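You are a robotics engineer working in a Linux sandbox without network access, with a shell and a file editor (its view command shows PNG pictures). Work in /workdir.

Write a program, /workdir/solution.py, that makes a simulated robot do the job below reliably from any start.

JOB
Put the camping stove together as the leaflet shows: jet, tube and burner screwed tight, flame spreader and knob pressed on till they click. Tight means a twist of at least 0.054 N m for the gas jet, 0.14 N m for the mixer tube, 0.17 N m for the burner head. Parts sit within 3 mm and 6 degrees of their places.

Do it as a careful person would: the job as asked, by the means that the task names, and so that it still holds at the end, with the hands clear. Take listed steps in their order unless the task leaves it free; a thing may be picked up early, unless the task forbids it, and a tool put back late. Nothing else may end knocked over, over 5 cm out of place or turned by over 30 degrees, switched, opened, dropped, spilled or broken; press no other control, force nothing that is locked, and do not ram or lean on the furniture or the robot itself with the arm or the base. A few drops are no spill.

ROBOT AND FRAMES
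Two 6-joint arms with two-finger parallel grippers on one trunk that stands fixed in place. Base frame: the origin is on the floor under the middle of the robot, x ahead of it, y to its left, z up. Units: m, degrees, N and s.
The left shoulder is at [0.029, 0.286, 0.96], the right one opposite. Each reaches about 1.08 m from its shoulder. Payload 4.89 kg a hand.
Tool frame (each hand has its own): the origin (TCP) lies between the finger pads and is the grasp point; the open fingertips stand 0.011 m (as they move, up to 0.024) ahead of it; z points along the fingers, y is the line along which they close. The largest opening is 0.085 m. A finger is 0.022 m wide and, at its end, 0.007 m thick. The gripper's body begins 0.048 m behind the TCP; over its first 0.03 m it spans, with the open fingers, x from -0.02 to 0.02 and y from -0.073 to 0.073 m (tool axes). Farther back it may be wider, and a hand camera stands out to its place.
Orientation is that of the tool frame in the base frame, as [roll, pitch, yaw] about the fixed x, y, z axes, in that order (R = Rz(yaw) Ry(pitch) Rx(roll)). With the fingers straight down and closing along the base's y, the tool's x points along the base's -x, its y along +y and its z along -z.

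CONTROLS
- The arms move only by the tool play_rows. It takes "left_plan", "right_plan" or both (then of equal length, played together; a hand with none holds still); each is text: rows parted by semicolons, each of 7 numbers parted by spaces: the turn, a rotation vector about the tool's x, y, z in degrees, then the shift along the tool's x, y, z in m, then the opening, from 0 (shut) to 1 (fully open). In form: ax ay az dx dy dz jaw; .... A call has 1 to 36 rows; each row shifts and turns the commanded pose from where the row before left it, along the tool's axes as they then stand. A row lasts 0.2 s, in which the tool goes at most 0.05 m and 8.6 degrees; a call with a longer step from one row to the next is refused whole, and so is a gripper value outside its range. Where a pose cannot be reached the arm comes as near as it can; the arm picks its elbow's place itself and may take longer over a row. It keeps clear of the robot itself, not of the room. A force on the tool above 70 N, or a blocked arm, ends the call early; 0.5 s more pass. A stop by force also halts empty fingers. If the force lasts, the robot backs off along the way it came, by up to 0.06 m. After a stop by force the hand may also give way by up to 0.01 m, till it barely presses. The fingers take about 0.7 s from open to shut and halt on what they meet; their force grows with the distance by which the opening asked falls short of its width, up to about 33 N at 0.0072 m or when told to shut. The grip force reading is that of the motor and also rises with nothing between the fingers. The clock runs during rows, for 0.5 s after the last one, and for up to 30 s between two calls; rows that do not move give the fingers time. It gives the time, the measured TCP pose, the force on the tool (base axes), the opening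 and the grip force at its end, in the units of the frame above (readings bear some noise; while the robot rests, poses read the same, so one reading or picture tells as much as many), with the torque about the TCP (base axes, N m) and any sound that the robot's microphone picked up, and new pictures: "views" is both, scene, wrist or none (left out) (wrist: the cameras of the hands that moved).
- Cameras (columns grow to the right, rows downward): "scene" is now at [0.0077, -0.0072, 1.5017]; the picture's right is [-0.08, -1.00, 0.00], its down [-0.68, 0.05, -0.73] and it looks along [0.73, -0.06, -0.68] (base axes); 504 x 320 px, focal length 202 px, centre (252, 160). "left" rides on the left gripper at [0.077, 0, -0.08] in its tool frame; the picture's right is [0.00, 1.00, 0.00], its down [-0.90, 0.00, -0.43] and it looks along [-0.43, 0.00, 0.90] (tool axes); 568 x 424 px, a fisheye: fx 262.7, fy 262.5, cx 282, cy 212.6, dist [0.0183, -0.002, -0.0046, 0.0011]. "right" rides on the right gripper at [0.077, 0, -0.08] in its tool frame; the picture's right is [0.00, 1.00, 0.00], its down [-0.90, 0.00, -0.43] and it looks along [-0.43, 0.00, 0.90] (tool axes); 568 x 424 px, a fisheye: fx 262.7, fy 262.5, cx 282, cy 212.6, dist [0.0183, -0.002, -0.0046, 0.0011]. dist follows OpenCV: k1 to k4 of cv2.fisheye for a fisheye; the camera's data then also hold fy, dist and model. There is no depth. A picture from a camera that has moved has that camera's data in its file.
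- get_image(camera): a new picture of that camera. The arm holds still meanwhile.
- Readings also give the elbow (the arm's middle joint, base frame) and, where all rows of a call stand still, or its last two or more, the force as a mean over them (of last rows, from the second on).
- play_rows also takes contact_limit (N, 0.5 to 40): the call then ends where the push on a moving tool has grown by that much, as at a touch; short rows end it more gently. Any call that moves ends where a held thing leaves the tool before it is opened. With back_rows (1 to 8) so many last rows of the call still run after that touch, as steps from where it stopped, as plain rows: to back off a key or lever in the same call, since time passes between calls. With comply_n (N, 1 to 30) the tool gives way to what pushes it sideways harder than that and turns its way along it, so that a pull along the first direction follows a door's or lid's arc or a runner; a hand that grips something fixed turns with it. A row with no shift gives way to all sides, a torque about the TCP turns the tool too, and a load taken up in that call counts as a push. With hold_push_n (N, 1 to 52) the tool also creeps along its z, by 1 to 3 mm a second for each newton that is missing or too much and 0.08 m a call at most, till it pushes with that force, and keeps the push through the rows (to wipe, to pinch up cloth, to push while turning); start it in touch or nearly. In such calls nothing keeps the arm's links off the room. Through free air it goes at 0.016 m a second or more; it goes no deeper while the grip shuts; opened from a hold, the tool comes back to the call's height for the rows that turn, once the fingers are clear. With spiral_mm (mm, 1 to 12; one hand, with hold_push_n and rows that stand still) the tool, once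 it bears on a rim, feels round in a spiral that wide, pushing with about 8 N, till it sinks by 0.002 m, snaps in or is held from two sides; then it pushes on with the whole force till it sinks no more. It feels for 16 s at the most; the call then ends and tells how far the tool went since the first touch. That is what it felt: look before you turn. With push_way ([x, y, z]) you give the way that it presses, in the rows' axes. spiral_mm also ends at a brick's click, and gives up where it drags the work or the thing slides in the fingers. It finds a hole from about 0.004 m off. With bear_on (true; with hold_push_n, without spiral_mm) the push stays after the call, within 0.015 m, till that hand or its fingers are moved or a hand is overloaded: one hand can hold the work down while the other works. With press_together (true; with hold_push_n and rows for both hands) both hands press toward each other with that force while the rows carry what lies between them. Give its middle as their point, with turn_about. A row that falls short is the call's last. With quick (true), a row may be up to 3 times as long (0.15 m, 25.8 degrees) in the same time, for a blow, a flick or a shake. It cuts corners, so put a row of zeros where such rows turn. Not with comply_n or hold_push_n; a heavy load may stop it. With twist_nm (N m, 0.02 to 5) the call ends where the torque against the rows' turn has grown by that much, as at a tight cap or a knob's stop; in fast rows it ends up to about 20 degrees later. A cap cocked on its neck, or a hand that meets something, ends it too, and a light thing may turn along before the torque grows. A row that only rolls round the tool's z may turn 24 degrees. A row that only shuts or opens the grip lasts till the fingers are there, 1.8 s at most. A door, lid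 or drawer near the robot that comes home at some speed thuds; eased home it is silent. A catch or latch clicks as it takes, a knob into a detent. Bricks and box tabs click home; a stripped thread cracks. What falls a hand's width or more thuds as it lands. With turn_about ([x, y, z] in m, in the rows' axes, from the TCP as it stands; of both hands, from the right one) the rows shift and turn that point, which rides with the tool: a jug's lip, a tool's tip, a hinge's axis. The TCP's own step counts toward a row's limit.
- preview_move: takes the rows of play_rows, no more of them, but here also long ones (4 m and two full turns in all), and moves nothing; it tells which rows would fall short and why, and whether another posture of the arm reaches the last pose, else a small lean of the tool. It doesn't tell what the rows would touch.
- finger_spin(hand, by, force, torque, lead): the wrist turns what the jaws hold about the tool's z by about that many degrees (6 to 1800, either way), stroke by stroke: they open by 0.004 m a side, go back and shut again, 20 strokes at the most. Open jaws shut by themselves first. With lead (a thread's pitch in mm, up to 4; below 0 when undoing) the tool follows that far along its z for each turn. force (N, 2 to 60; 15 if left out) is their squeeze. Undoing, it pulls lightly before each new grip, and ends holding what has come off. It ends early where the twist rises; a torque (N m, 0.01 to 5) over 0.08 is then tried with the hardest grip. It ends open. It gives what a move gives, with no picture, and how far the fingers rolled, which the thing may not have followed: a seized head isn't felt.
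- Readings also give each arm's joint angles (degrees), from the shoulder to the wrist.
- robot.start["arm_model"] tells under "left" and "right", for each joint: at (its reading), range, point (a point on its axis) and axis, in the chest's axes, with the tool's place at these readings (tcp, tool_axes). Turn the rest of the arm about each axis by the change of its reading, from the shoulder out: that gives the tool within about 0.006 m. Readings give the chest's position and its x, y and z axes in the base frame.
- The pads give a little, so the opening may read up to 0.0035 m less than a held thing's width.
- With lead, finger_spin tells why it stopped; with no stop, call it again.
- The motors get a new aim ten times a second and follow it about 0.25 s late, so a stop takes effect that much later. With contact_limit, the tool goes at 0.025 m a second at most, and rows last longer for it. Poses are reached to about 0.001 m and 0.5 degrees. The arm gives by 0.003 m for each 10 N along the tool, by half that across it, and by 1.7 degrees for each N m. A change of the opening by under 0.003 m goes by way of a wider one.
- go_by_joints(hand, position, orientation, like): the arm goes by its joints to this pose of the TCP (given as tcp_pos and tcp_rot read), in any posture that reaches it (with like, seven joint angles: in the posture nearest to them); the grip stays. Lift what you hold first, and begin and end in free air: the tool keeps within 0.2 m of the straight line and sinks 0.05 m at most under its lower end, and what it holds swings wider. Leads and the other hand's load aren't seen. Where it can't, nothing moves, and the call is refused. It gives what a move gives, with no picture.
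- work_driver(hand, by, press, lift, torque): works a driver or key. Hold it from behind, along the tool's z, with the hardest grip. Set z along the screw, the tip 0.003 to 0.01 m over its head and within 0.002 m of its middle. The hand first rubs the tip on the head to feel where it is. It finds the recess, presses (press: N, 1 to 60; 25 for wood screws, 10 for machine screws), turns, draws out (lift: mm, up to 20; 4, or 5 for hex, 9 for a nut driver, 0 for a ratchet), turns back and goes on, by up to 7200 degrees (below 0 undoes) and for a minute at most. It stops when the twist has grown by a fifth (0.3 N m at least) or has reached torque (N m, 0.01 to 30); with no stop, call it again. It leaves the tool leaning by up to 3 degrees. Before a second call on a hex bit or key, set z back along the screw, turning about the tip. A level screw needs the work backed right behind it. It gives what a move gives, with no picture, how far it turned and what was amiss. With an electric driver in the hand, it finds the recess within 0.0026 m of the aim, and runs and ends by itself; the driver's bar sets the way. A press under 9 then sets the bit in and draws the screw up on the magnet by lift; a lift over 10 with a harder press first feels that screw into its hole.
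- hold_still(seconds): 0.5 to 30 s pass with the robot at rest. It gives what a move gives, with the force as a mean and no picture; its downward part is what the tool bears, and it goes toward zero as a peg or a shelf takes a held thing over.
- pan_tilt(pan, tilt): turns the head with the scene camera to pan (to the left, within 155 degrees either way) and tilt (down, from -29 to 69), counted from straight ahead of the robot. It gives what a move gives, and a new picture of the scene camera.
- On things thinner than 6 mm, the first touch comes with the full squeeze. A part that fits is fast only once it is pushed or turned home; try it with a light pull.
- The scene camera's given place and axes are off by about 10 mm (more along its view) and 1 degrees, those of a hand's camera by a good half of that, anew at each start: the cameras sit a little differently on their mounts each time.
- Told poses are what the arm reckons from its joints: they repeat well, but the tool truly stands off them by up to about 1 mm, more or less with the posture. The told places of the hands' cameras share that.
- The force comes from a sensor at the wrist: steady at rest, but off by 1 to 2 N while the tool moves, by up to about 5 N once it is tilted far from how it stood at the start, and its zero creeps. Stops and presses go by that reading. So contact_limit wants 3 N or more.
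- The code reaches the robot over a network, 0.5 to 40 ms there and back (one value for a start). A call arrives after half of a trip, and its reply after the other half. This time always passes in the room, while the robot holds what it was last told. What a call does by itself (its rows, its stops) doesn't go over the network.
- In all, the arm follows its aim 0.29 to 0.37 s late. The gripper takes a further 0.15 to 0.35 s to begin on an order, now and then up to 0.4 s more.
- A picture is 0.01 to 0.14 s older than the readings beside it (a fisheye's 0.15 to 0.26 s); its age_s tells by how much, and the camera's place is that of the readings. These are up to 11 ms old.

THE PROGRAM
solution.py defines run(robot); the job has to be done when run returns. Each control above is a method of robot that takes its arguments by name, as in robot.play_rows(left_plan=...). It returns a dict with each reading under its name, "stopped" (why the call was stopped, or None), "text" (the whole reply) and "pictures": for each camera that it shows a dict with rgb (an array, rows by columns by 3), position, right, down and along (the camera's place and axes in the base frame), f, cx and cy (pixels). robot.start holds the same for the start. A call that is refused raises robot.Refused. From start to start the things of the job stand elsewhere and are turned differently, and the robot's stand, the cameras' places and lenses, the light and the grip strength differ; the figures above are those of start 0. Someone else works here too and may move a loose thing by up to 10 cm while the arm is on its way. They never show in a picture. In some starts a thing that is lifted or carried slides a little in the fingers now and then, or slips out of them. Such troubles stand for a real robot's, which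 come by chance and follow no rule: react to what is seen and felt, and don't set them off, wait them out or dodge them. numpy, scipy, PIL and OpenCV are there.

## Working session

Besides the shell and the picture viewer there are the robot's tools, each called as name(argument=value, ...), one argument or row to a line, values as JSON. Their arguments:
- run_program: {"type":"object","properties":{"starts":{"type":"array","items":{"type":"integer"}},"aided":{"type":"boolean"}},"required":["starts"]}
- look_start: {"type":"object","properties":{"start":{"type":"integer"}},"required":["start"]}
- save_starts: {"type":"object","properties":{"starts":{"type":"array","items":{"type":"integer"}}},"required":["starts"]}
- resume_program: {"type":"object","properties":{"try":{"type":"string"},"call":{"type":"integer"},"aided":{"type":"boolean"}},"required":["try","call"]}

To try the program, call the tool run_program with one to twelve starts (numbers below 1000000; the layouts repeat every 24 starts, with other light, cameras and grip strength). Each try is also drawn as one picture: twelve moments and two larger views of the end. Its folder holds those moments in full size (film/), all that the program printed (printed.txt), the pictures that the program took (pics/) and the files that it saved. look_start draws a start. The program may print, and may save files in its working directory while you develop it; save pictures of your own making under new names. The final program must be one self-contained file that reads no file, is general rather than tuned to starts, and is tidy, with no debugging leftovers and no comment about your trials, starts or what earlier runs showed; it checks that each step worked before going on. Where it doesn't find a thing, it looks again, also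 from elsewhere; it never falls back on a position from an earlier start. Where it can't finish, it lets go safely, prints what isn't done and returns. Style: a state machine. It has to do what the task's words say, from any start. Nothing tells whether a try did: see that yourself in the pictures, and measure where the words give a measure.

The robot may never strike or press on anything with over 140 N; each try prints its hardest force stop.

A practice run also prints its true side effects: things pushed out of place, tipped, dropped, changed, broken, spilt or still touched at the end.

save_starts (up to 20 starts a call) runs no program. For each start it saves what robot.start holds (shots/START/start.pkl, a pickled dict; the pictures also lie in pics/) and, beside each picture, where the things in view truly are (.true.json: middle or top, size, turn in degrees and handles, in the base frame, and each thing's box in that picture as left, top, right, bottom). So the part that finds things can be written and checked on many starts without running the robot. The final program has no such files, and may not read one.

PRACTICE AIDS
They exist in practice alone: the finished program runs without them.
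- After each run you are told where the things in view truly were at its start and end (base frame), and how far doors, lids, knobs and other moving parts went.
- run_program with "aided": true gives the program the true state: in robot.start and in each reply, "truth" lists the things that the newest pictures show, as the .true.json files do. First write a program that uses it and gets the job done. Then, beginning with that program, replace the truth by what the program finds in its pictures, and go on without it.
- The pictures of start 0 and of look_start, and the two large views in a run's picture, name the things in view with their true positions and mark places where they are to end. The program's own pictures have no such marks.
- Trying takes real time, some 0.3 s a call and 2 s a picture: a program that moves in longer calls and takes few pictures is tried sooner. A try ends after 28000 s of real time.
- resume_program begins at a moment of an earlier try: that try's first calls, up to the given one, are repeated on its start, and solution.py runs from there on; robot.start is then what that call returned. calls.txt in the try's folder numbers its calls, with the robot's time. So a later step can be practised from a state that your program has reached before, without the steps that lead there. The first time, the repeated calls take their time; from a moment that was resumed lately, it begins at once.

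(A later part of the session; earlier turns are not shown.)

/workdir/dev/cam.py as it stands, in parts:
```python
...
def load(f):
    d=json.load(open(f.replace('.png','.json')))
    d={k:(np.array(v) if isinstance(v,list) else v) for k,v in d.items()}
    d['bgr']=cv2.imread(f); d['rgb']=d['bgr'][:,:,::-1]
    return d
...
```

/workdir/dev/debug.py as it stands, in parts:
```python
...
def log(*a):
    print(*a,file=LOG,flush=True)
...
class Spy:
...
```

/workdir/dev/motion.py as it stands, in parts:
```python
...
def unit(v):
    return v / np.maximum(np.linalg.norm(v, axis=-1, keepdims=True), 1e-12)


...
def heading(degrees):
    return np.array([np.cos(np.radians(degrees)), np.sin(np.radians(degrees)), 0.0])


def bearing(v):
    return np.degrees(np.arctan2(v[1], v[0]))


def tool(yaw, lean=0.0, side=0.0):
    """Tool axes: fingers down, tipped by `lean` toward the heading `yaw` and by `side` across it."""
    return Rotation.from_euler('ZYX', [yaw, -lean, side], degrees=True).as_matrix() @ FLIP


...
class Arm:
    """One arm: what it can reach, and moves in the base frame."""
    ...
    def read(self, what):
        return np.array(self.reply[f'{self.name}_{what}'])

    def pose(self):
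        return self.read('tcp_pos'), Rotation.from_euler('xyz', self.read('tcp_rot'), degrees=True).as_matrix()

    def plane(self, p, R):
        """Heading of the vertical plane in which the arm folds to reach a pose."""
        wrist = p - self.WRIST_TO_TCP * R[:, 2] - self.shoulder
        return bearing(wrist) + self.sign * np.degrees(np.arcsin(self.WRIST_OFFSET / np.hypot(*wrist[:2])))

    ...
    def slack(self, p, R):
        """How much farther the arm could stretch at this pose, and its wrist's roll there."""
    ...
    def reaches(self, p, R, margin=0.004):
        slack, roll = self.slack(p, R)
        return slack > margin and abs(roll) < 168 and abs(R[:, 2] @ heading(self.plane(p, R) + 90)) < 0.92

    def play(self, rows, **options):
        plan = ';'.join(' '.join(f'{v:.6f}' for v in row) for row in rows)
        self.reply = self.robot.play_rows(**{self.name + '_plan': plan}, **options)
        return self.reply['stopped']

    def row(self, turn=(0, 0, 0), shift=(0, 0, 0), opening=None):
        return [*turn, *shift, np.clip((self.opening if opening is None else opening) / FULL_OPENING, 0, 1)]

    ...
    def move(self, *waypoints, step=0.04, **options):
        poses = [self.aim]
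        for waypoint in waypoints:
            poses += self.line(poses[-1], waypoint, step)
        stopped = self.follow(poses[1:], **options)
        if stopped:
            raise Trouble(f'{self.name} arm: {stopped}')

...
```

```bash
cd /workdir; d=runs/014_start19; grep -E 'hold_pu|TRUTH|^==|contact|TROUBLE' $d/log.txt | awk '/== burner/,/^179/' | sed -E 's/ g=[0-9.]*//; s/stopped in row//' | cut -c1-170 | awk '!/hold_pu=35/ || ++n<14' | head -70
```

```text
== burner head
TRUTH burner head [0.831, 0.007, 0.849] -135.0 0 [0.834, 0.864] base [0.825, 0.007, 0.77] -88.0
#280 R 364.7 contact=5 p=0.8308,0.0111,0.8697 r=-180.0,0.0,-180.0 F=0.3,-0.3,1.4 Tz=0.02 w=0.0367  5 (right hand): TOUCH 
TRUTH burner head [0.831, 0.011, 0.842] -135.0 0 [0.827, 0.857] base [0.825, 0.007, 0.77] -88.0
#284 R 368.1 contact=5 p=0.8312,0.0101,0.8697 r=-180.0,0.0,-180.0 F=-0.1,0.2,1.0 Tz=0.0 w=0.0367  4 (right hand): TOUCH 
TRUTH burner head [0.831, 0.01, 0.842] -135.0 0 [0.827, 0.857] base [0.825, 0.007, 0.77] -88.0
#288 R 371.8 contact=5 p=0.8313,0.0085,0.8675 r=-179.8,0.0,-180.0 F=0.1,-3.0,1.6 Tz=0.01 w=0.0367  5 (right hand): TOUCH 
TRUTH burner head [0.831, 0.008, 0.84] -135.0 0 [0.825, 0.855] base [0.825, 0.007, 0.77] -88.0
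#292 R 375.6 contact=5 p=0.8315,0.0088,0.8685 r=-179.9,0.0,-180.0 F=-0.2,-1.9,0.2 Tz=-0.01 w=0.0367  5 (right hand): TOUCH 
TRUTH burner head [0.831, 0.009, 0.841] -135.0 0 [0.826, 0.856] base [0.825, 0.007, 0.77] -88.0
#296 R 379.3 contact=5 p=0.8314,0.0083,0.867 r=179.8,0.0,-180.0 F=0.3,-2.5,-1.6 Tz=-0.02 w=0.0367  6 (right hand): TOUCH 
TRUTH burner head [0.831, 0.008, 0.84] -135.0 0 [0.824, 0.855] base [0.825, 0.007, 0.77] -88.0
#300 R 383.3 contact=5 p=0.8308,0.0076,0.8608 r=-179.8,0.0,-180.0 F=0.0,0.1,1.3 Tz=0.0 w=0.0367  7 (right hand): TOUCH 
TRUTH burner head [0.831, 0.007, 0.833] -135.0 0 [0.818, 0.848] base [0.825, 0.007, 0.77] -88.0
#302 R 386.6 hold_pu=4 twist_n=0.08 p=0.8307,0.0074,0.8604 r=-179.9,0.0,40.1 F=-0.4,-0.3,2.9 Tz=0.04 w=0.0367  
#305 R 396.6 hold_pu=4 twist_n=0.08 p=0.8305,0.007,0.8619 r=180.0,0.1,40.5 F=-1.1,-0.6,3.3 Tz=0.03 w=0.0367  
#308 R 406.6 hold_pu=4 twist_n=0.08 p=0.8305,0.0071,0.8618 r=180.0,0.0,40.5 F=0.0,-0.8,4.4 Tz=0.02 w=0.0367  
#311 R 418.1 hold_pu=4 twist_n=0.08 p=0.8305,0.0069,0.8625 r=180.0,0.1,40.5 F=-0.6,-0.4,4.0 Tz=0.02 w=0.0367  
#314 R 425.4 hold_pu=4 twist_n=0.08 p=0.8305,0.0073,0.8631 r=179.9,-0.1,-62.9 F=0.8,-0.1,1.0 Tz=-0.09 w=0.0367  4 (right hand): the torque grew by the amount asked 
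#315 R 426.7 hold_pu=10 p=0.8305,0.0074,0.8631 r=179.9,-0.1,-65.0 F=-0.5,-0.7,11.2 Tz=0.12 w=0.0367  
#316 R 427.9 hold_pu=10 p=0.8306,0.0074,0.8631 r=180.0,-0.1,-67.9 F=-1.4,-0.9,9.4 Tz=0.13 w=0.0367  
#317 R 429.2 hold_pu=10 p=0.8305,0.0074,0.863 r=180.0,-0.1,-70.9 F=-1.4,-1.3,8.7 Tz=0.17 w=0.0367  
#318 R 430.5 hold_pu=10 p=0.8305,0.0074,0.863 r=-179.8,-0.1,-73.7 F=-1.4,-1.0,9.1 Tz=0.19 w=0.0367  
#319 R 431.7 hold_pu=10 p=0.8306,0.0074,0.8629 r=-180.0,-0.1,-76.8 F=-1.2,-1.2,11.4 Tz=0.19 w=0.0367  
#320 R 433.0 hold_pu=10 p=0.8305,0.0075,0.8628 r=-179.8,-0.1,-79.6 F=-1.8,-1.7,10.7 Tz=0.3 w=0.0367  
TRUTH burner head [0.831, 0.007, 0.83] -154.0 0 [0.815, 0.845] base [0.825, 0.007, 0.77] -88.0
#322 R 434.2 hold_pu=35 p=0.8309,0.0082,0.8553 r=-179.8,0.1,-84.5 F=-3.6,-1.6,21.5 Tz=0.36 w=0.0371  
#323 R 435.5 hold_pu=35 p=0.831,0.0082,0.8548 r=-179.9,0.1,-89.5 F=-4.9,-1.6,33.4 Tz=0.41 w=0.0371  
#324 R 436.7 hold_pu=35 p=0.8308,0.0078,0.8546 r=-179.6,0.3,-94.2 F=-4.8,-1.5,34.3 Tz=0.56 w=0.0371  
#325 R 438.0 hold_pu=35 p=0.831,0.0078,0.8545 r=-179.8,0.3,-99.0 F=-6.0,-2.1,34.6 Tz=0.7 w=0.0371  
#326 R 439.3 hold_pu=35 p=0.8311,0.0079,0.8545 r=-179.9,0.0,-103.7 F=-5.7,-1.3,35.4 Tz=0.81 w=0.0371  
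#327 R 440.5 hold_pu=35 p=0.8313,0.0081,0.8531 r=-179.3,0.2,-109.8 F=-3.8,-1.5,34.1 Tz=0.3 w=0.0377  
#328 R 441.8 hold_pu=35 p=0.8313,0.008,0.8529 r=-179.4,0.6,-114.5 F=-3.8,-1.6,33.4 Tz=0.36 w=0.0377  
#329 R 443.0 hold_pu=35 p=0.8315,0.008,0.8529 r=-179.5,0.4,-119.1 F=-4.3,-2.0,34.7 Tz=0.46 w=0.0377  
#330 R 444.3 hold_pu=35 p=0.8316,0.0081,0.8528 r=-179.5,0.4,-124.3 F=-4.8,-1.9,33.8 Tz=0.49 w=0.0377  
#331 R 445.5 hold_pu=35 p=0.8317,0.008,0.8528 r=-179.5,0.5,-129.2 F=-5.2,-1.6,36.1 Tz=0.51 w=0.0377  
#332 R 446.8 hold_pu=35 p=0.8318,0.008,0.8527 r=-179.4,0.7,-134.5 F=-3.9,-1.4,35.6 Tz=0.51 w=0.0377  
#333 R 448.0 hold_pu=35 p=0.832,0.0081,0.8523 r=-179.3,0.7,-139.3 F=-4.8,-1.1,35.5 Tz=0.48 w=0.0377  
#334 R 449.3 hold_pu=35 p=0.8322,0.0081,0.8522 r=-179.4,0.7,-144.4 F=-1.2,-0.5,33.7 Tz=0.51 w=0.0377  
TRUTH burner head [0.831, 0.007, 0.83] 143.0 0 [0.815, 0.845] base [0.825, 0.007, 0.77] -89.0
TROUBLE right arm:  3 (right hand): the held thing left the tool; the commanded pose is now the measured one
== flame spreader
TRUTH flame spreader [0.83, 0.007, 0.862] 96.0 1 [0.851, 0.874] base [0.825, 0.007, 0.77] -89.0
#358 R 481.6 contact=5 p=0.8314,0.0111,0.8813 r=179.9,0.1,-179.9 F=0.0,-0.5,1.5 Tz=0.0 w=0.0299  4 (right hand): TOUCH 
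TRUTH flame spreader [0.831, 0.011, 0.856] 96.0 1 [0.845, 0.868] base [0.825, 0.007, 0.77] -89.0
#362 R 485.0 contact=5 p=0.8315,0.0101,0.8812 r=179.9,0.2,-179.9 F=0.5,0.3,1.9 Tz=0.01 w=0.0299  4 (right hand): TOUCH 
TRUTH flame spreader [0.831, 0.01, 0.856] 96.0 1 [0.845, 0.868] base [0.825, 0.007, 0.77] -89.0
#366 R 488.4 contact=5 p=0.8305,0.0095,0.8814 r=-179.8,-0.1,179.7 F=0.7,-0.3,0.9 Tz=0.0 w=0.0299  4 (right hand): TOUCH 
TRUTH flame spreader [0.83, 0.009, 0.856] 95.0 2 [0.844, 0.868] base [0.825, 0.007, 0.77] -89.0
#370 R 492.1 contact=5 p=0.8315,0.0084,0.88 r=179.9,-0.1,-179.9 F=1.4,-1.1,0.6 Tz=0.01 w=0.0299  5 (right hand): TOUCH 
TRUTH flame spreader [0.831, 0.008, 0.855] 96.0 1 [0.843, 0.867] base [0.825, 0.007, 0.77] -89.0
#374 R 495.8 contact=5 p=0.8313,0.0081,0.8801 r=179.9,0.0,-179.9 F=1.3,-0.6,1.0 Tz=0.0 w=0.0299  5 (right hand): TOUCH 
TRUTH flame spreader [0.83, 0.008, 0.855] 96.0 1 [0.843, 0.867] base [0.825, 0.007, 0.77] -89.0
#378 R 499.4 contact=5 p=0.8313,0.0075,0.8795 r=179.9,0.0,-179.9 F=2.3,0.4,0.8 Tz=0.0 w=0.0299  5 (right hand): TOUCH 
TRUTH flame spreader [0.831, 0.007, 0.854] 96.0 1 [0.843, 0.866] base [0.825, 0.007, 0.77] -89.0
TRUTH flame spreader [0.831, 0.007, 0.848] 102.0 0 [0.837, 0.86] base [0.825, 0.007, 0.77] -89.0
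== valve knob
TRUTH valve knob [0.754, 0.005, 0.795] 77.0 0 [0.786, 0.804] base [0.825, 0.007, 0.77] -89.0
#393 R 518.0 contact=5 p=0.7525,0.0078,0.8204 r=-179.4,-0.3,-180.0 F=-0.3,-3.0,2.0 Tz=0.0 w=0.0252  3 (right hand): TOUCH 
TRUTH valve knob [0.753, 0.007, 0.794] 77.0 1 [0.785, 0.803] base [0.825, 0.007, 0.77] -89.0
#397 R 521.2 contact=5 p=0.7528,0.0084,0.8209 r=179.7,0.1,-180.0 F=-0.7,-1.5,0.9 Tz=0.0 w=0.0252  3 (right hand): TOUCH 
TRUTH valve knob [0.754, 0.008, 0.794] 77.0 1 [0.785, 0.803] base [0.825, 0.007, 0.77] -89.0
#401 R 524.4 contact=5 p=0.7528,0.0078,0.8199 r=179.9,-0.2,180.0 F=-1.6,-2.0,1.3 Tz=0.01 w=0.0252  3 (right hand): TOUCH 
TRUTH valve knob [0.754, 0.007, 0.793] 77.0 0 [0.784, 0.802] base [0.825, 0.007, 0.77] -89.0
#405 R 527.7 contact=5 p=0.7535,0.0079,0.8206 r=179.9,-0.2,180.0 F=-1.9,-1.0,0.6 Tz=0.0 w=0.0252  3 (right hand): TOUCH 
TRUTH valve knob [0.755, 0.008, 0.794] 77.0 0 [0.785, 0.803] base [0.825, 0.007, 0.77] -89.0
#409 R 531.0 contact=5 p=0.7532,0.0072,0.82 r=-179.8,0.2,180.0 F=-0.4,0.0,0.5 Tz=0.01 w=0.0252  3 (right hand): TOUCH 
TRUTH valve knob [0.754, 0.007, 0.794] 77.0 0 [0.784, 0.803] base [0.825, 0.007, 0.77] -89.0
#413 R 534.2 contact=5 p=0.7531,0.0058,0.8201 r=179.7,0.1,-180.0 F=0.6,0.4,0.6 Tz=0.01 w=0.0252  3 (right hand): TOUCH 
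TRUTH valve knob [0.754, 0.006, 0.794] 77.0 0 [0.785, 0.803] base [0.825, 0.007, 0.77] -89.0
```

```bash
cd /workdir
python3 - <<'E'
import json,glob
for s in range(24):
    T={}
    for f in glob.glob(f'shots/{s}/pics/*.true.json')+glob.glob(f'shots/{s}/*.true.json'):
        d=json.load(open(f))
        for t in (d if isinstance(d,list) else d.get('things',d)): T[t['name']]=t
    g=lambda n:(T[n]['centre'],T[n]['yaw']) if n in T else None
    print(s,g('stove base'),g('stove leaflet'),T.get('stove leaflet',{}).get('size'),[k for k in T if not any(w in k for w in 'stove pot dish wick collar guard jet tube head spreader knob'.split())])
E
df -h . | tail -1; du -sh runs
```

```text
0 ([0.824, -0.1, 0.77], -90.0) None None []
1 None None None []
2 None None None []
3 None None None []
4 None None None []
5 ([0.874, 0.0, 0.77], -90.0) None None []
6 ([0.824, 0.0, 0.77], -90.0) None None []
7 ([0.824, -0.05, 0.77], -90.0) None None []
8 None None None []
9 ([0.824, 0.0, 0.77], -90.0) None None []
10 ([0.774, -0.1, 0.77], -90.0) None None []
11 ([0.824, -0.1, 0.77], -90.0) None None []
12 ([0.824, -0.05, 0.77], -90.0) None None []
13 None None None []
14 ([0.774, 0.0, 0.77], -90.0) None None []
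15 ([0.824, -0.15, 0.77], -90.0) None None []
16 None None None []
17 ([0.874, -0.05, 0.77], -90.0) None None []
18 None None None []
19 ([0.824, 0.0, 0.77], -90.0) None None []
20 ([0.774, 0.0, 0.77], -90.0) None None []
21 ([0.774, -0.05, 0.77], -90.0) None None []
22 ([0.824, -0.05, 0.77], -90.0) None None []
23 None None None []
/dev/vda        252G  1.7G   80G   3% /
281M	runs
```

```bash
cd /workdir; cat > dev/e8.py <<'E'
import time
A=np.array
DATA=[]; ALL={}
def park(a): a.move((A([0.62,0.33*a.sign,0.95]),tool(0)))
def shot(a,tag):
    r=a.robot.get_image(camera=a.name)
    c=dict(r['pictures'][a.name]); c.update(tcp=a.pose(),width=float(a.read('width')),hand=a.name,tag=tag,truth=r.get('truth'))
    DATA.append(c)
    for t in r.get('truth') or []: ALL[t['name']+(str(round(t['centre'][1],2)) if t['name']=='pot support' else '')]=t
def orbit(arms,p,tag):
    best=None
    for tilt in (0,8,15,22,30,38):
        if p[0]>ALL['stove base']['centre'][0]+0.09 and tilt<15: continue
        for a in sorted(arms.values(),key=lambda a:np.linalg.norm(a.shoulder-p)):
            h=bearing(p-a.shoulder)
            W=Rotation.from_rotvec(-tilt*heading(h+90),degrees=True).as_matrix()
            for back in np.arange(0.07,0.2,0.01):
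                poses=[]
                for roll in (-100,0,100):
                    R=W@tool(h+a.sign*9+roll); poses.append((p-back*R[:,2],R))
                q=poses[0][0]
                tall=[A(t['centre']) for n,t in ALL.items() if n.startswith('pot')]
                if q[2]<0.825: continue
                if q[2]<0.885 and min([np.linalg.norm((t-q)[:2]) for t in tall])<0.115: continue
                break
            if all(a.reaches(*x,0.01) and a.reaches(x[0]*[1,1,0]+[0,0,0.9],x[1]) for x in poses):
                best=a,poses; break
        if best: break
    a,poses=best
    for o in arms.values():
        if o is not a and abs(o.aim[0][0]-0.62)>0.01: park(o)
    if abs(a.slack(*a.aim)[1]-a.slack(*poses[0])[1])>abs(a.slack(*a.aim)[1]-a.slack(*poses[2])[1]): poses=poses[::-1]
    up=lambda x:(x[0]*[1,1,0]+[0,0,max(0.9,x[0][2])],x[1])
    r0=a.slack(*a.aim)[1]; r1=a.slack(*poses[0])[1]
    mid=up(poses[0]); 
    a.move((mid[0]-0.12*unit((mid[0]-a.shoulder)*[1,1,0])*(mid[0][0]>0.8),mid[1]),mid,poses[0],rest=3); shot(a,tag)
    for x in poses[1:]:
        d=a.slack(*x)[1]-a.slack(*a.aim)[1]; turn=Rotation.from_matrix(a.aim[1].T@x[1]).as_rotvec(degrees=True)
        a.play([a.row(turn/5)]*5+[a.row()]*3); a.aim=x; shot(a,tag)
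    a.move(up(a.aim))
def run(robot):
    robot=Spy(robot); log(time.time())
    arms={h:Arm(robot,h) for h in ('left','right')}
    for a in arms.values(): shot(a,'start'); park(a)
    for a in arms.values():
        for k,y in enumerate((0.27,0.09)):
            p=A([0.80,a.sign*y-0.03,0.945]); d=1 if k==0 else -1
            a.move((p,tool(a.plane(p,tool(0))+120*d)),rest=3); shot(a,'survey')
            for _ in range(2):
                a.play([a.row((0,0,24*d))]*5+[a.row()]*3); a.aim=(p,a.aim[1]@Rotation.from_rotvec([0,0,120*d],degrees=True).as_matrix()); shot(a,'survey')
        if a.name=='left': park(a)
    try:
        items=[(n,A(t['centre'])) for n,t in ALL.items() if n not in('stove kit board','stove leaflet') and not n.startswith('pot')]
        b=A(ALL['stove base']['centre']); items.append(('supports',b+[0.045,-0.163,0.02]))
        for n,p in sorted(items,key=lambda i:i[1][1]):
            try: orbit(arms,p,n)
            except Trouble as e:
                log('TROUBLE',n,e)
    finally:
        pickle.dump(dict(shots=DATA,truth=ALL),open('data.pkl','wb')); log(time.time())
E
cat dev/motion.py dev/debug.py dev/e8.py > solution.py; (for i in $(seq 1 40); do sleep 30; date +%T; top -bn1 | head -12 | tail -9; done > /tmp/top.log 2>&1 &)
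```

```text
(no output)
```

run_program(
  starts=[0,1,2,3,4,5],
  aided=true,
)

```text
start 0: the program ran to its end; ended at 141 s after 107 calls; force stops 0; side effects: none; picture: runs/015_start0/film.png
truly, at the start (base frame, m): pot support middle [0.882, -0.211, 0.805], turned 180.0 degrees; pot support middle [0.882, -0.263, 0.805], turned 180.0 degrees; pot support middle [0.882, -0.315, 0.805], turned 180.0 degrees; priming dish middle [0.793, 0.156, 0.753], turned 67.0 degrees; wick ring middle [0.67, -0.133, 0.745], turned 20.0 degrees; air collar middle [0.69, 0.171, 0.747], turned 141.0 degrees; wind guard middle [0.9, 0.025, 0.76], turned -90.0 degrees; gas jet middle [0.963, 0.158, 0.749], turned 46.0 degrees; mixer tube middle [0.908, 0.096, 0.774], turned -161.0 degrees; burner head middle [0.704, -0.329, 0.766], turned -50.0 degrees; flame spreader middle [0.794, -0.411, 0.751], turned -36.0 degrees; valve knob middle [0.942, -0.36, 0.754], turned -176.0 degrees; stove base middle [0.824, -0.1, 0.77], turned -90.0 degrees
truly, at the end (base frame, m): pot support middle [0.882, -0.211, 0.805], turned 180.0 degrees; pot support middle [0.882, -0.263, 0.805], turned 180.0 degrees; pot support middle [0.882, -0.315, 0.805], turned 180.0 degrees; priming dish middle [0.793, 0.156, 0.753], turned 67.0 degrees; wick ring middle [0.67, -0.133, 0.745], turned 20.0 degrees; air collar middle [0.69, 0.171, 0.747], turned 141.0 degrees; wind guard middle [0.9, 0.025, 0.76], turned -90.0 degrees; gas jet middle [0.963, 0.158, 0.749], turned 46.0 degrees; mixer tube middle [0.908, 0.096, 0.774], turned -161.0 degrees; burner head middle [0.704, -0.329, 0.766], turned -50.0 degrees; flame spreader middle [0.794, -0.411, 0.751], turned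 -36.0 degrees; valve knob middle [0.942, -0.36, 0.754], turned -176.0 degrees; stove base middle [0.824, -0.1, 0.77], turned -90.0 degrees; stove kit board middle [0.825, -0.1, 0.754], turned -90.0 degrees

start 1: the program ran to its end; ended at 142 s after 107 calls; force stops 0; side effects: none; picture: runs/015_start1/film.png
truly, at the start (base frame, m): pot support middle [0.882, -0.213, 0.805], turned 180.0 degrees; pot support middle [0.882, -0.265, 0.805], turned 180.0 degrees; priming dish middle [0.685, -0.106, 0.752], turned 0.0 degrees; wick ring middle [0.681, 0.072, 0.751], turned -178.0 degrees; air collar middle [0.858, 0.21, 0.753], turned -164.0 degrees; wind guard middle [0.917, 0.131, 0.76], turned -160.0 degrees; gas jet middle [0.711, 0.239, 0.749], turned 54.0 degrees; mixer tube middle [0.679, 0.0, 0.763], turned 34.0 degrees; burner head middle [0.783, -0.169, 0.766], turned -143.0 degrees; flame spreader middle [0.733, -0.261, 0.762], turned -12.0 degrees; valve knob middle [0.681, -0.216, 0.749], turned -116.0 degrees
truly, at the end (base frame, m): pot support middle [0.882, -0.213, 0.805], turned 180.0 degrees; pot support middle [0.882, -0.265, 0.805], turned 180.0 degrees; priming dish middle [0.685, -0.106, 0.752], turned 0.0 degrees; wick ring middle [0.681, 0.072, 0.751], turned -178.0 degrees; air collar middle [0.858, 0.21, 0.753], turned -164.0 degrees; wind guard middle [0.917, 0.131, 0.76], turned -160.0 degrees; gas jet middle [0.711, 0.239, 0.749], turned 54.0 degrees; mixer tube middle [0.679, 0.0, 0.763], turned 34.0 degrees; burner head middle [0.783, -0.169, 0.766], turned -143.0 degrees; flame spreader middle [0.733, -0.261, 0.762], turned -12.0 degrees; valve knob middle [0.681, -0.216, 0.749], turned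 -116.0 degrees; stove base middle [0.824, -0.05, 0.77], turned -90.0 degrees; stove kit board middle [0.825, -0.05, 0.754], turned -90.0 degrees

start 2: the program ran to its end; ended at 142 s after 107 calls; force stops 0; side effects: none; picture: runs/015_start2/film.png
truly, at the start (base frame, m): pot support middle [0.932, -0.261, 0.805], turned -180.0 degrees; pot support middle [0.932, -0.313, 0.805], turned -180.0 degrees; priming dish middle [0.887, 0.059, 0.755], turned 180.0 degrees; wick ring middle [0.716, -0.105, 0.745], turned -145.0 degrees; air collar middle [0.713, 0.044, 0.747], turned 73.0 degrees; wind guard middle [0.727, -0.023, 0.755], turned 106.0 degrees; gas jet middle [0.99, 0.06, 0.76], turned 151.0 degrees; mixer tube middle [0.855, -0.266, 0.774], turned -106.0 degrees; burner head middle [0.727, -0.322, 0.755], turned -10.0 degrees; flame spreader middle [0.824, -0.389, 0.751], turned 140.0 degrees; valve knob middle [1.003, -0.189, 0.76], turned -164.0 degrees
truly, at the end (base frame, m): pot support middle [0.932, -0.209, 0.805], turned -180.0 degrees; pot support middle [0.932, -0.261, 0.805], turned -180.0 degrees; pot support middle [0.932, -0.313, 0.805], turned -180.0 degrees; priming dish middle [0.887, 0.059, 0.755], turned 180.0 degrees; wick ring middle [0.716, -0.105, 0.745], turned -145.0 degrees; air collar middle [0.713, 0.044, 0.747], turned 73.0 degrees; wind guard middle [0.727, -0.023, 0.755], turned 106.0 degrees; gas jet middle [0.99, 0.06, 0.76], turned 151.0 degrees; mixer tube middle [0.855, -0.266, 0.774], turned -106.0 degrees; burner head middle [0.727, -0.322, 0.755], turned -10.0 degrees; flame spreader middle [0.824, -0.389, 0.751], turned 140.0 degrees; valve knob middle [1.003, -0.189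, 0.76], turned -164.0 degrees; stove base middle [0.874, -0.1, 0.77], turned -90.0 degrees; stove kit board middle [0.875, -0.1, 0.754], turned -90.0 degrees; stove leaflet middle [1.141, -0.115, 0.873], turned -92.0 degrees

start 3: the program ran to its end; ended at 143 s after 107 calls; force stops 0; side effects: none; picture: runs/015_start3/film.png
truly, at the start (base frame, m): pot support middle [0.932, -0.061, 0.805], turned 180.0 degrees; pot support middle [0.932, -0.113, 0.805], turned 180.0 degrees; pot support middle [0.932, -0.165, 0.805], turned 180.0 degrees; priming dish middle [0.734, 0.003, 0.752], turned -94.0 degrees; wick ring middle [0.733, 0.238, 0.751], turned -48.0 degrees; air collar middle [0.718, 0.117, 0.747], turned 11.0 degrees; wind guard middle [0.937, 0.353, 0.749], turned 166.0 degrees; gas jet middle [0.784, 0.275, 0.76], turned -175.0 degrees; mixer tube middle [0.987, 0.101, 0.774], turned -9.0 degrees; burner head middle [0.796, -0.226, 0.757], turned -120.0 degrees; flame spreader middle [0.946, -0.233, 0.751], turned -57.0 degrees; valve knob middle [0.871, -0.087, 0.76], turned 13.0 degrees
truly, at the end (base frame, m): pot support middle [0.932, -0.113, 0.805], turned 180.0 degrees; pot support middle [0.932, -0.165, 0.805], turned 180.0 degrees; priming dish middle [0.734, 0.003, 0.752], turned -94.0 degrees; wick ring middle [0.733, 0.238, 0.751], turned -48.0 degrees; air collar middle [0.718, 0.117, 0.747], turned 11.0 degrees; wind guard middle [0.937, 0.353, 0.749], turned 166.0 degrees; gas jet middle [0.784, 0.275, 0.76], turned -175.0 degrees; mixer tube middle [0.987, 0.101, 0.774], turned -9.0 degrees; burner head middle [0.796, -0.226, 0.757], turned -120.0 degrees; flame spreader middle [0.946,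 -0.233, 0.751], turned -57.0 degrees; stove leaflet middle [1.16, 0.142, 0.873], turned -86.0 degrees; stove base middle [0.874, 0.05, 0.77], turned -90.0 degrees; stove kit board middle [0.875, 0.05, 0.754], turned -90.0 degrees

start 4: the program ran to its end; ended at 135 s after 107 calls; force stops 0; side effects: none; picture: runs/015_start4/film.png
truly, at the start (base frame, m): pot support middle [0.932, -0.111, 0.805], turned 180.0 degrees; pot support middle [0.932, -0.163, 0.805], turned 180.0 degrees; pot support middle [0.932, -0.215, 0.805], turned 180.0 degrees; priming dish middle [0.752, 0.049, 0.755], turned -98.0 degrees; wick ring middle [0.946, 0.335, 0.745], turned 109.0 degrees; air collar middle [1.032, 0.258, 0.747], turned -162.0 degrees; wind guard middle [0.739, 0.154, 0.758], turned -147.0 degrees; gas jet middle [0.99, 0.177, 0.76], turned 63.0 degrees; mixer tube middle [0.731, -0.14, 0.763], turned 118.0 degrees; burner head middle [0.718, -0.047, 0.755], turned -31.0 degrees; flame spreader middle [0.764, -0.219, 0.762], turned -169.0 degrees; valve knob middle [0.873, -0.11, 0.76], turned 2.0 degrees
truly, at the end (base frame, m): pot support middle [0.932, -0.163, 0.805], turned 180.0 degrees; pot support middle [0.932, -0.215, 0.805], turned 180.0 degrees; priming dish middle [0.752, 0.049, 0.755], turned -98.0 degrees; wick ring middle [0.946, 0.335, 0.745], turned 109.0 degrees; air collar middle [1.032, 0.258, 0.747], turned -162.0 degrees; wind guard middle [0.739, 0.154, 0.758], turned -147.0 degrees; gas jet middle [0.99, 0.177, 0.76], turned 63.0 degrees; mixer tube middle [0.731, -0.14, 0.763], turned 118.0 degrees; burner head middle [0.718, -0.047, 0.755], turned -31.0 degrees; flame spreader middle [0.764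, -0.219, 0.762], turned -169.0 degrees; stove base middle [0.874, 0.0, 0.77], turned -90.0 degrees; stove kit board middle [0.875, 0.0, 0.754], turned -90.0 degrees; stove leaflet middle [1.138, -0.021, 0.873], turned -88.0 degrees

start 5: the program ran to its end; ended at 142 s after 107 calls; force stops 0; side effects: none; picture: runs/015_start5/film.png
truly, at the start (base frame, m): pot support middle [0.932, -0.111, 0.805], turned 180.0 degrees; pot support middle [0.932, -0.163, 0.805], turned 180.0 degrees; pot support middle [0.932, -0.215, 0.805], turned 180.0 degrees; priming dish middle [0.733, 0.032, 0.752], turned 170.0 degrees; wick ring middle [0.94, 0.256, 0.753], turned 9.0 degrees; air collar middle [0.991, 0.058, 0.758], turned -117.0 degrees; wind guard middle [0.735, 0.2, 0.756], turned -110.0 degrees; gas jet middle [0.747, -0.076, 0.76], turned 97.0 degrees; mixer tube middle [0.831, 0.19, 0.774], turned 143.0 degrees; burner head middle [0.779, -0.133, 0.766], turned -95.0 degrees; flame spreader middle [0.722, -0.242, 0.754], turned 97.0 degrees; valve knob middle [0.988, -0.272, 0.749], turned 151.0 degrees; stove base middle [0.874, 0.0, 0.77], turned -90.0 degrees; stove kit board middle [0.875, 0.0, 0.754], turned -90.0 degrees
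truly, at the end (base frame, m): pot support middle [0.932, -0.163, 0.805], turned 180.0 degrees; pot support middle [0.932, -0.215, 0.805], turned 180.0 degrees; priming dish middle [0.733, 0.032, 0.752], turned 170.0 degrees; wick ring middle [0.94, 0.256, 0.753], turned 9.0 degrees; air collar middle [0.991, 0.058, 0.758], turned -117.0 degrees; wind guard middle [0.735, 0.2, 0.756], turned -110.0 degrees; gas jet middle [0.747, -0.076, 0.76], turned 97.0 degrees; mixer tube middle [0.831, 0.19, 0.774], turned 143.0 degrees; burner head middle [0.779, -0.133, 0.766], turned -95.0 degrees; flame spreader middle [0.722, -0.242, 0.754], turned 97.0 degrees; valve knob middle [0.988, -0.272, 0.749], turned 151.0 degrees; stove base middle [0.874, 0.0, 0.77], turned -90.0 degrees; stove kit board middle [0.875, 0.0, 0.754], turned -90.0 degrees; stove leaflet middle [1.132, 0.008, 0.873], turned -92.0 degrees
```

```bash
cd /workdir; for d in $(ls -d runs/015*); do echo $d $(head -1 $d/log.txt) $(tail -1 $d/log.txt); grep -E 'TROUBLE|heard|stopped' $d/log.txt | cut -c1-200; done; sed -n 20,45p /tmp/top.log
```

```text
runs/015_start0 1798056798.244786 1798056998.180352
runs/015_start1 1798056829.1339254 1798057018.2320364
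runs/015_start2 1798056797.7117157 1798056989.3588784
runs/015_start3 1798056800.237943 1798056998.1631007
runs/015_start4 1798056828.7780235 1798057017.0119298
runs/015_start5 1798056799.3781452 1798056996.3691118
    5 root       0 -20       0      0      0 I   0.0   0.0   0:00.00 kworker/R+
20:13:32
MiB Mem :   3984.7 total,   3551.1 free,    463.4 used,    183.2 buff/cache     
MiB Swap:      0.0 total,      0.0 free,      0.0 used.   3521.3 avail Mem 

  PID USER      PR  NI    VIRT    RES    SHR S  %CPU  %MEM     TIME+ COMMAND
    1 root      10 -10   70444  16816   9960 S   4.8   0.4   0:20.83 process_a+
 1830 root      20   0       0      0      0 I   4.8   0.0   0:08.83 kdamond.0
 2423 agent     20   0   19140  15412   8732 S   4.8   0.4   0:00.10 python3.13
 2426 agent     20   0  252040  74500  34012 S   4.8   1.8   0:00.52 python3.13
 2439 agent     20   0   19020  15368   8768 S   4.8   0.4   0:00.11 python3.13
20:14:02
MiB Mem :   3984.7 total,   3415.7 free,    591.2 used,    195.8 buff/cache     
MiB Swap:      0.0 total,      0.0 free,      0.0 used.   3393.6 avail Mem 

  PID USER      PR  NI    VIRT    RES    SHR S  %CPU  %MEM     TIME+ COMMAND
    1 root      10 -10   73076  18700   9960 S   0.0   0.5   0:21.20 process_a+
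    2 root      20   0       0      0      0 S   0.0   0.0   0:00.00 kthreadd
    3 root      20   0       0      0      0 S   0.0   0.0   0:00.00 pool_work+
    4 root       0 -20       0      0      0 I   0.0   0.0   0:00.00 kworker/R+
    5 root       0 -20       0      0      0 I   0.0   0.0   0:00.00 kworker/R+
20:14:33
MiB Mem :   3984.7 total,   3367.8 free,    624.6 used,    210.4 buff/cache     
MiB Swap:      0.0 total,      0.0 free,      0.0 used.   3360.1 avail Mem 

  PID USER      PR  NI    VIRT    RES    SHR S  %CPU  %MEM     TIME+ COMMAND
```

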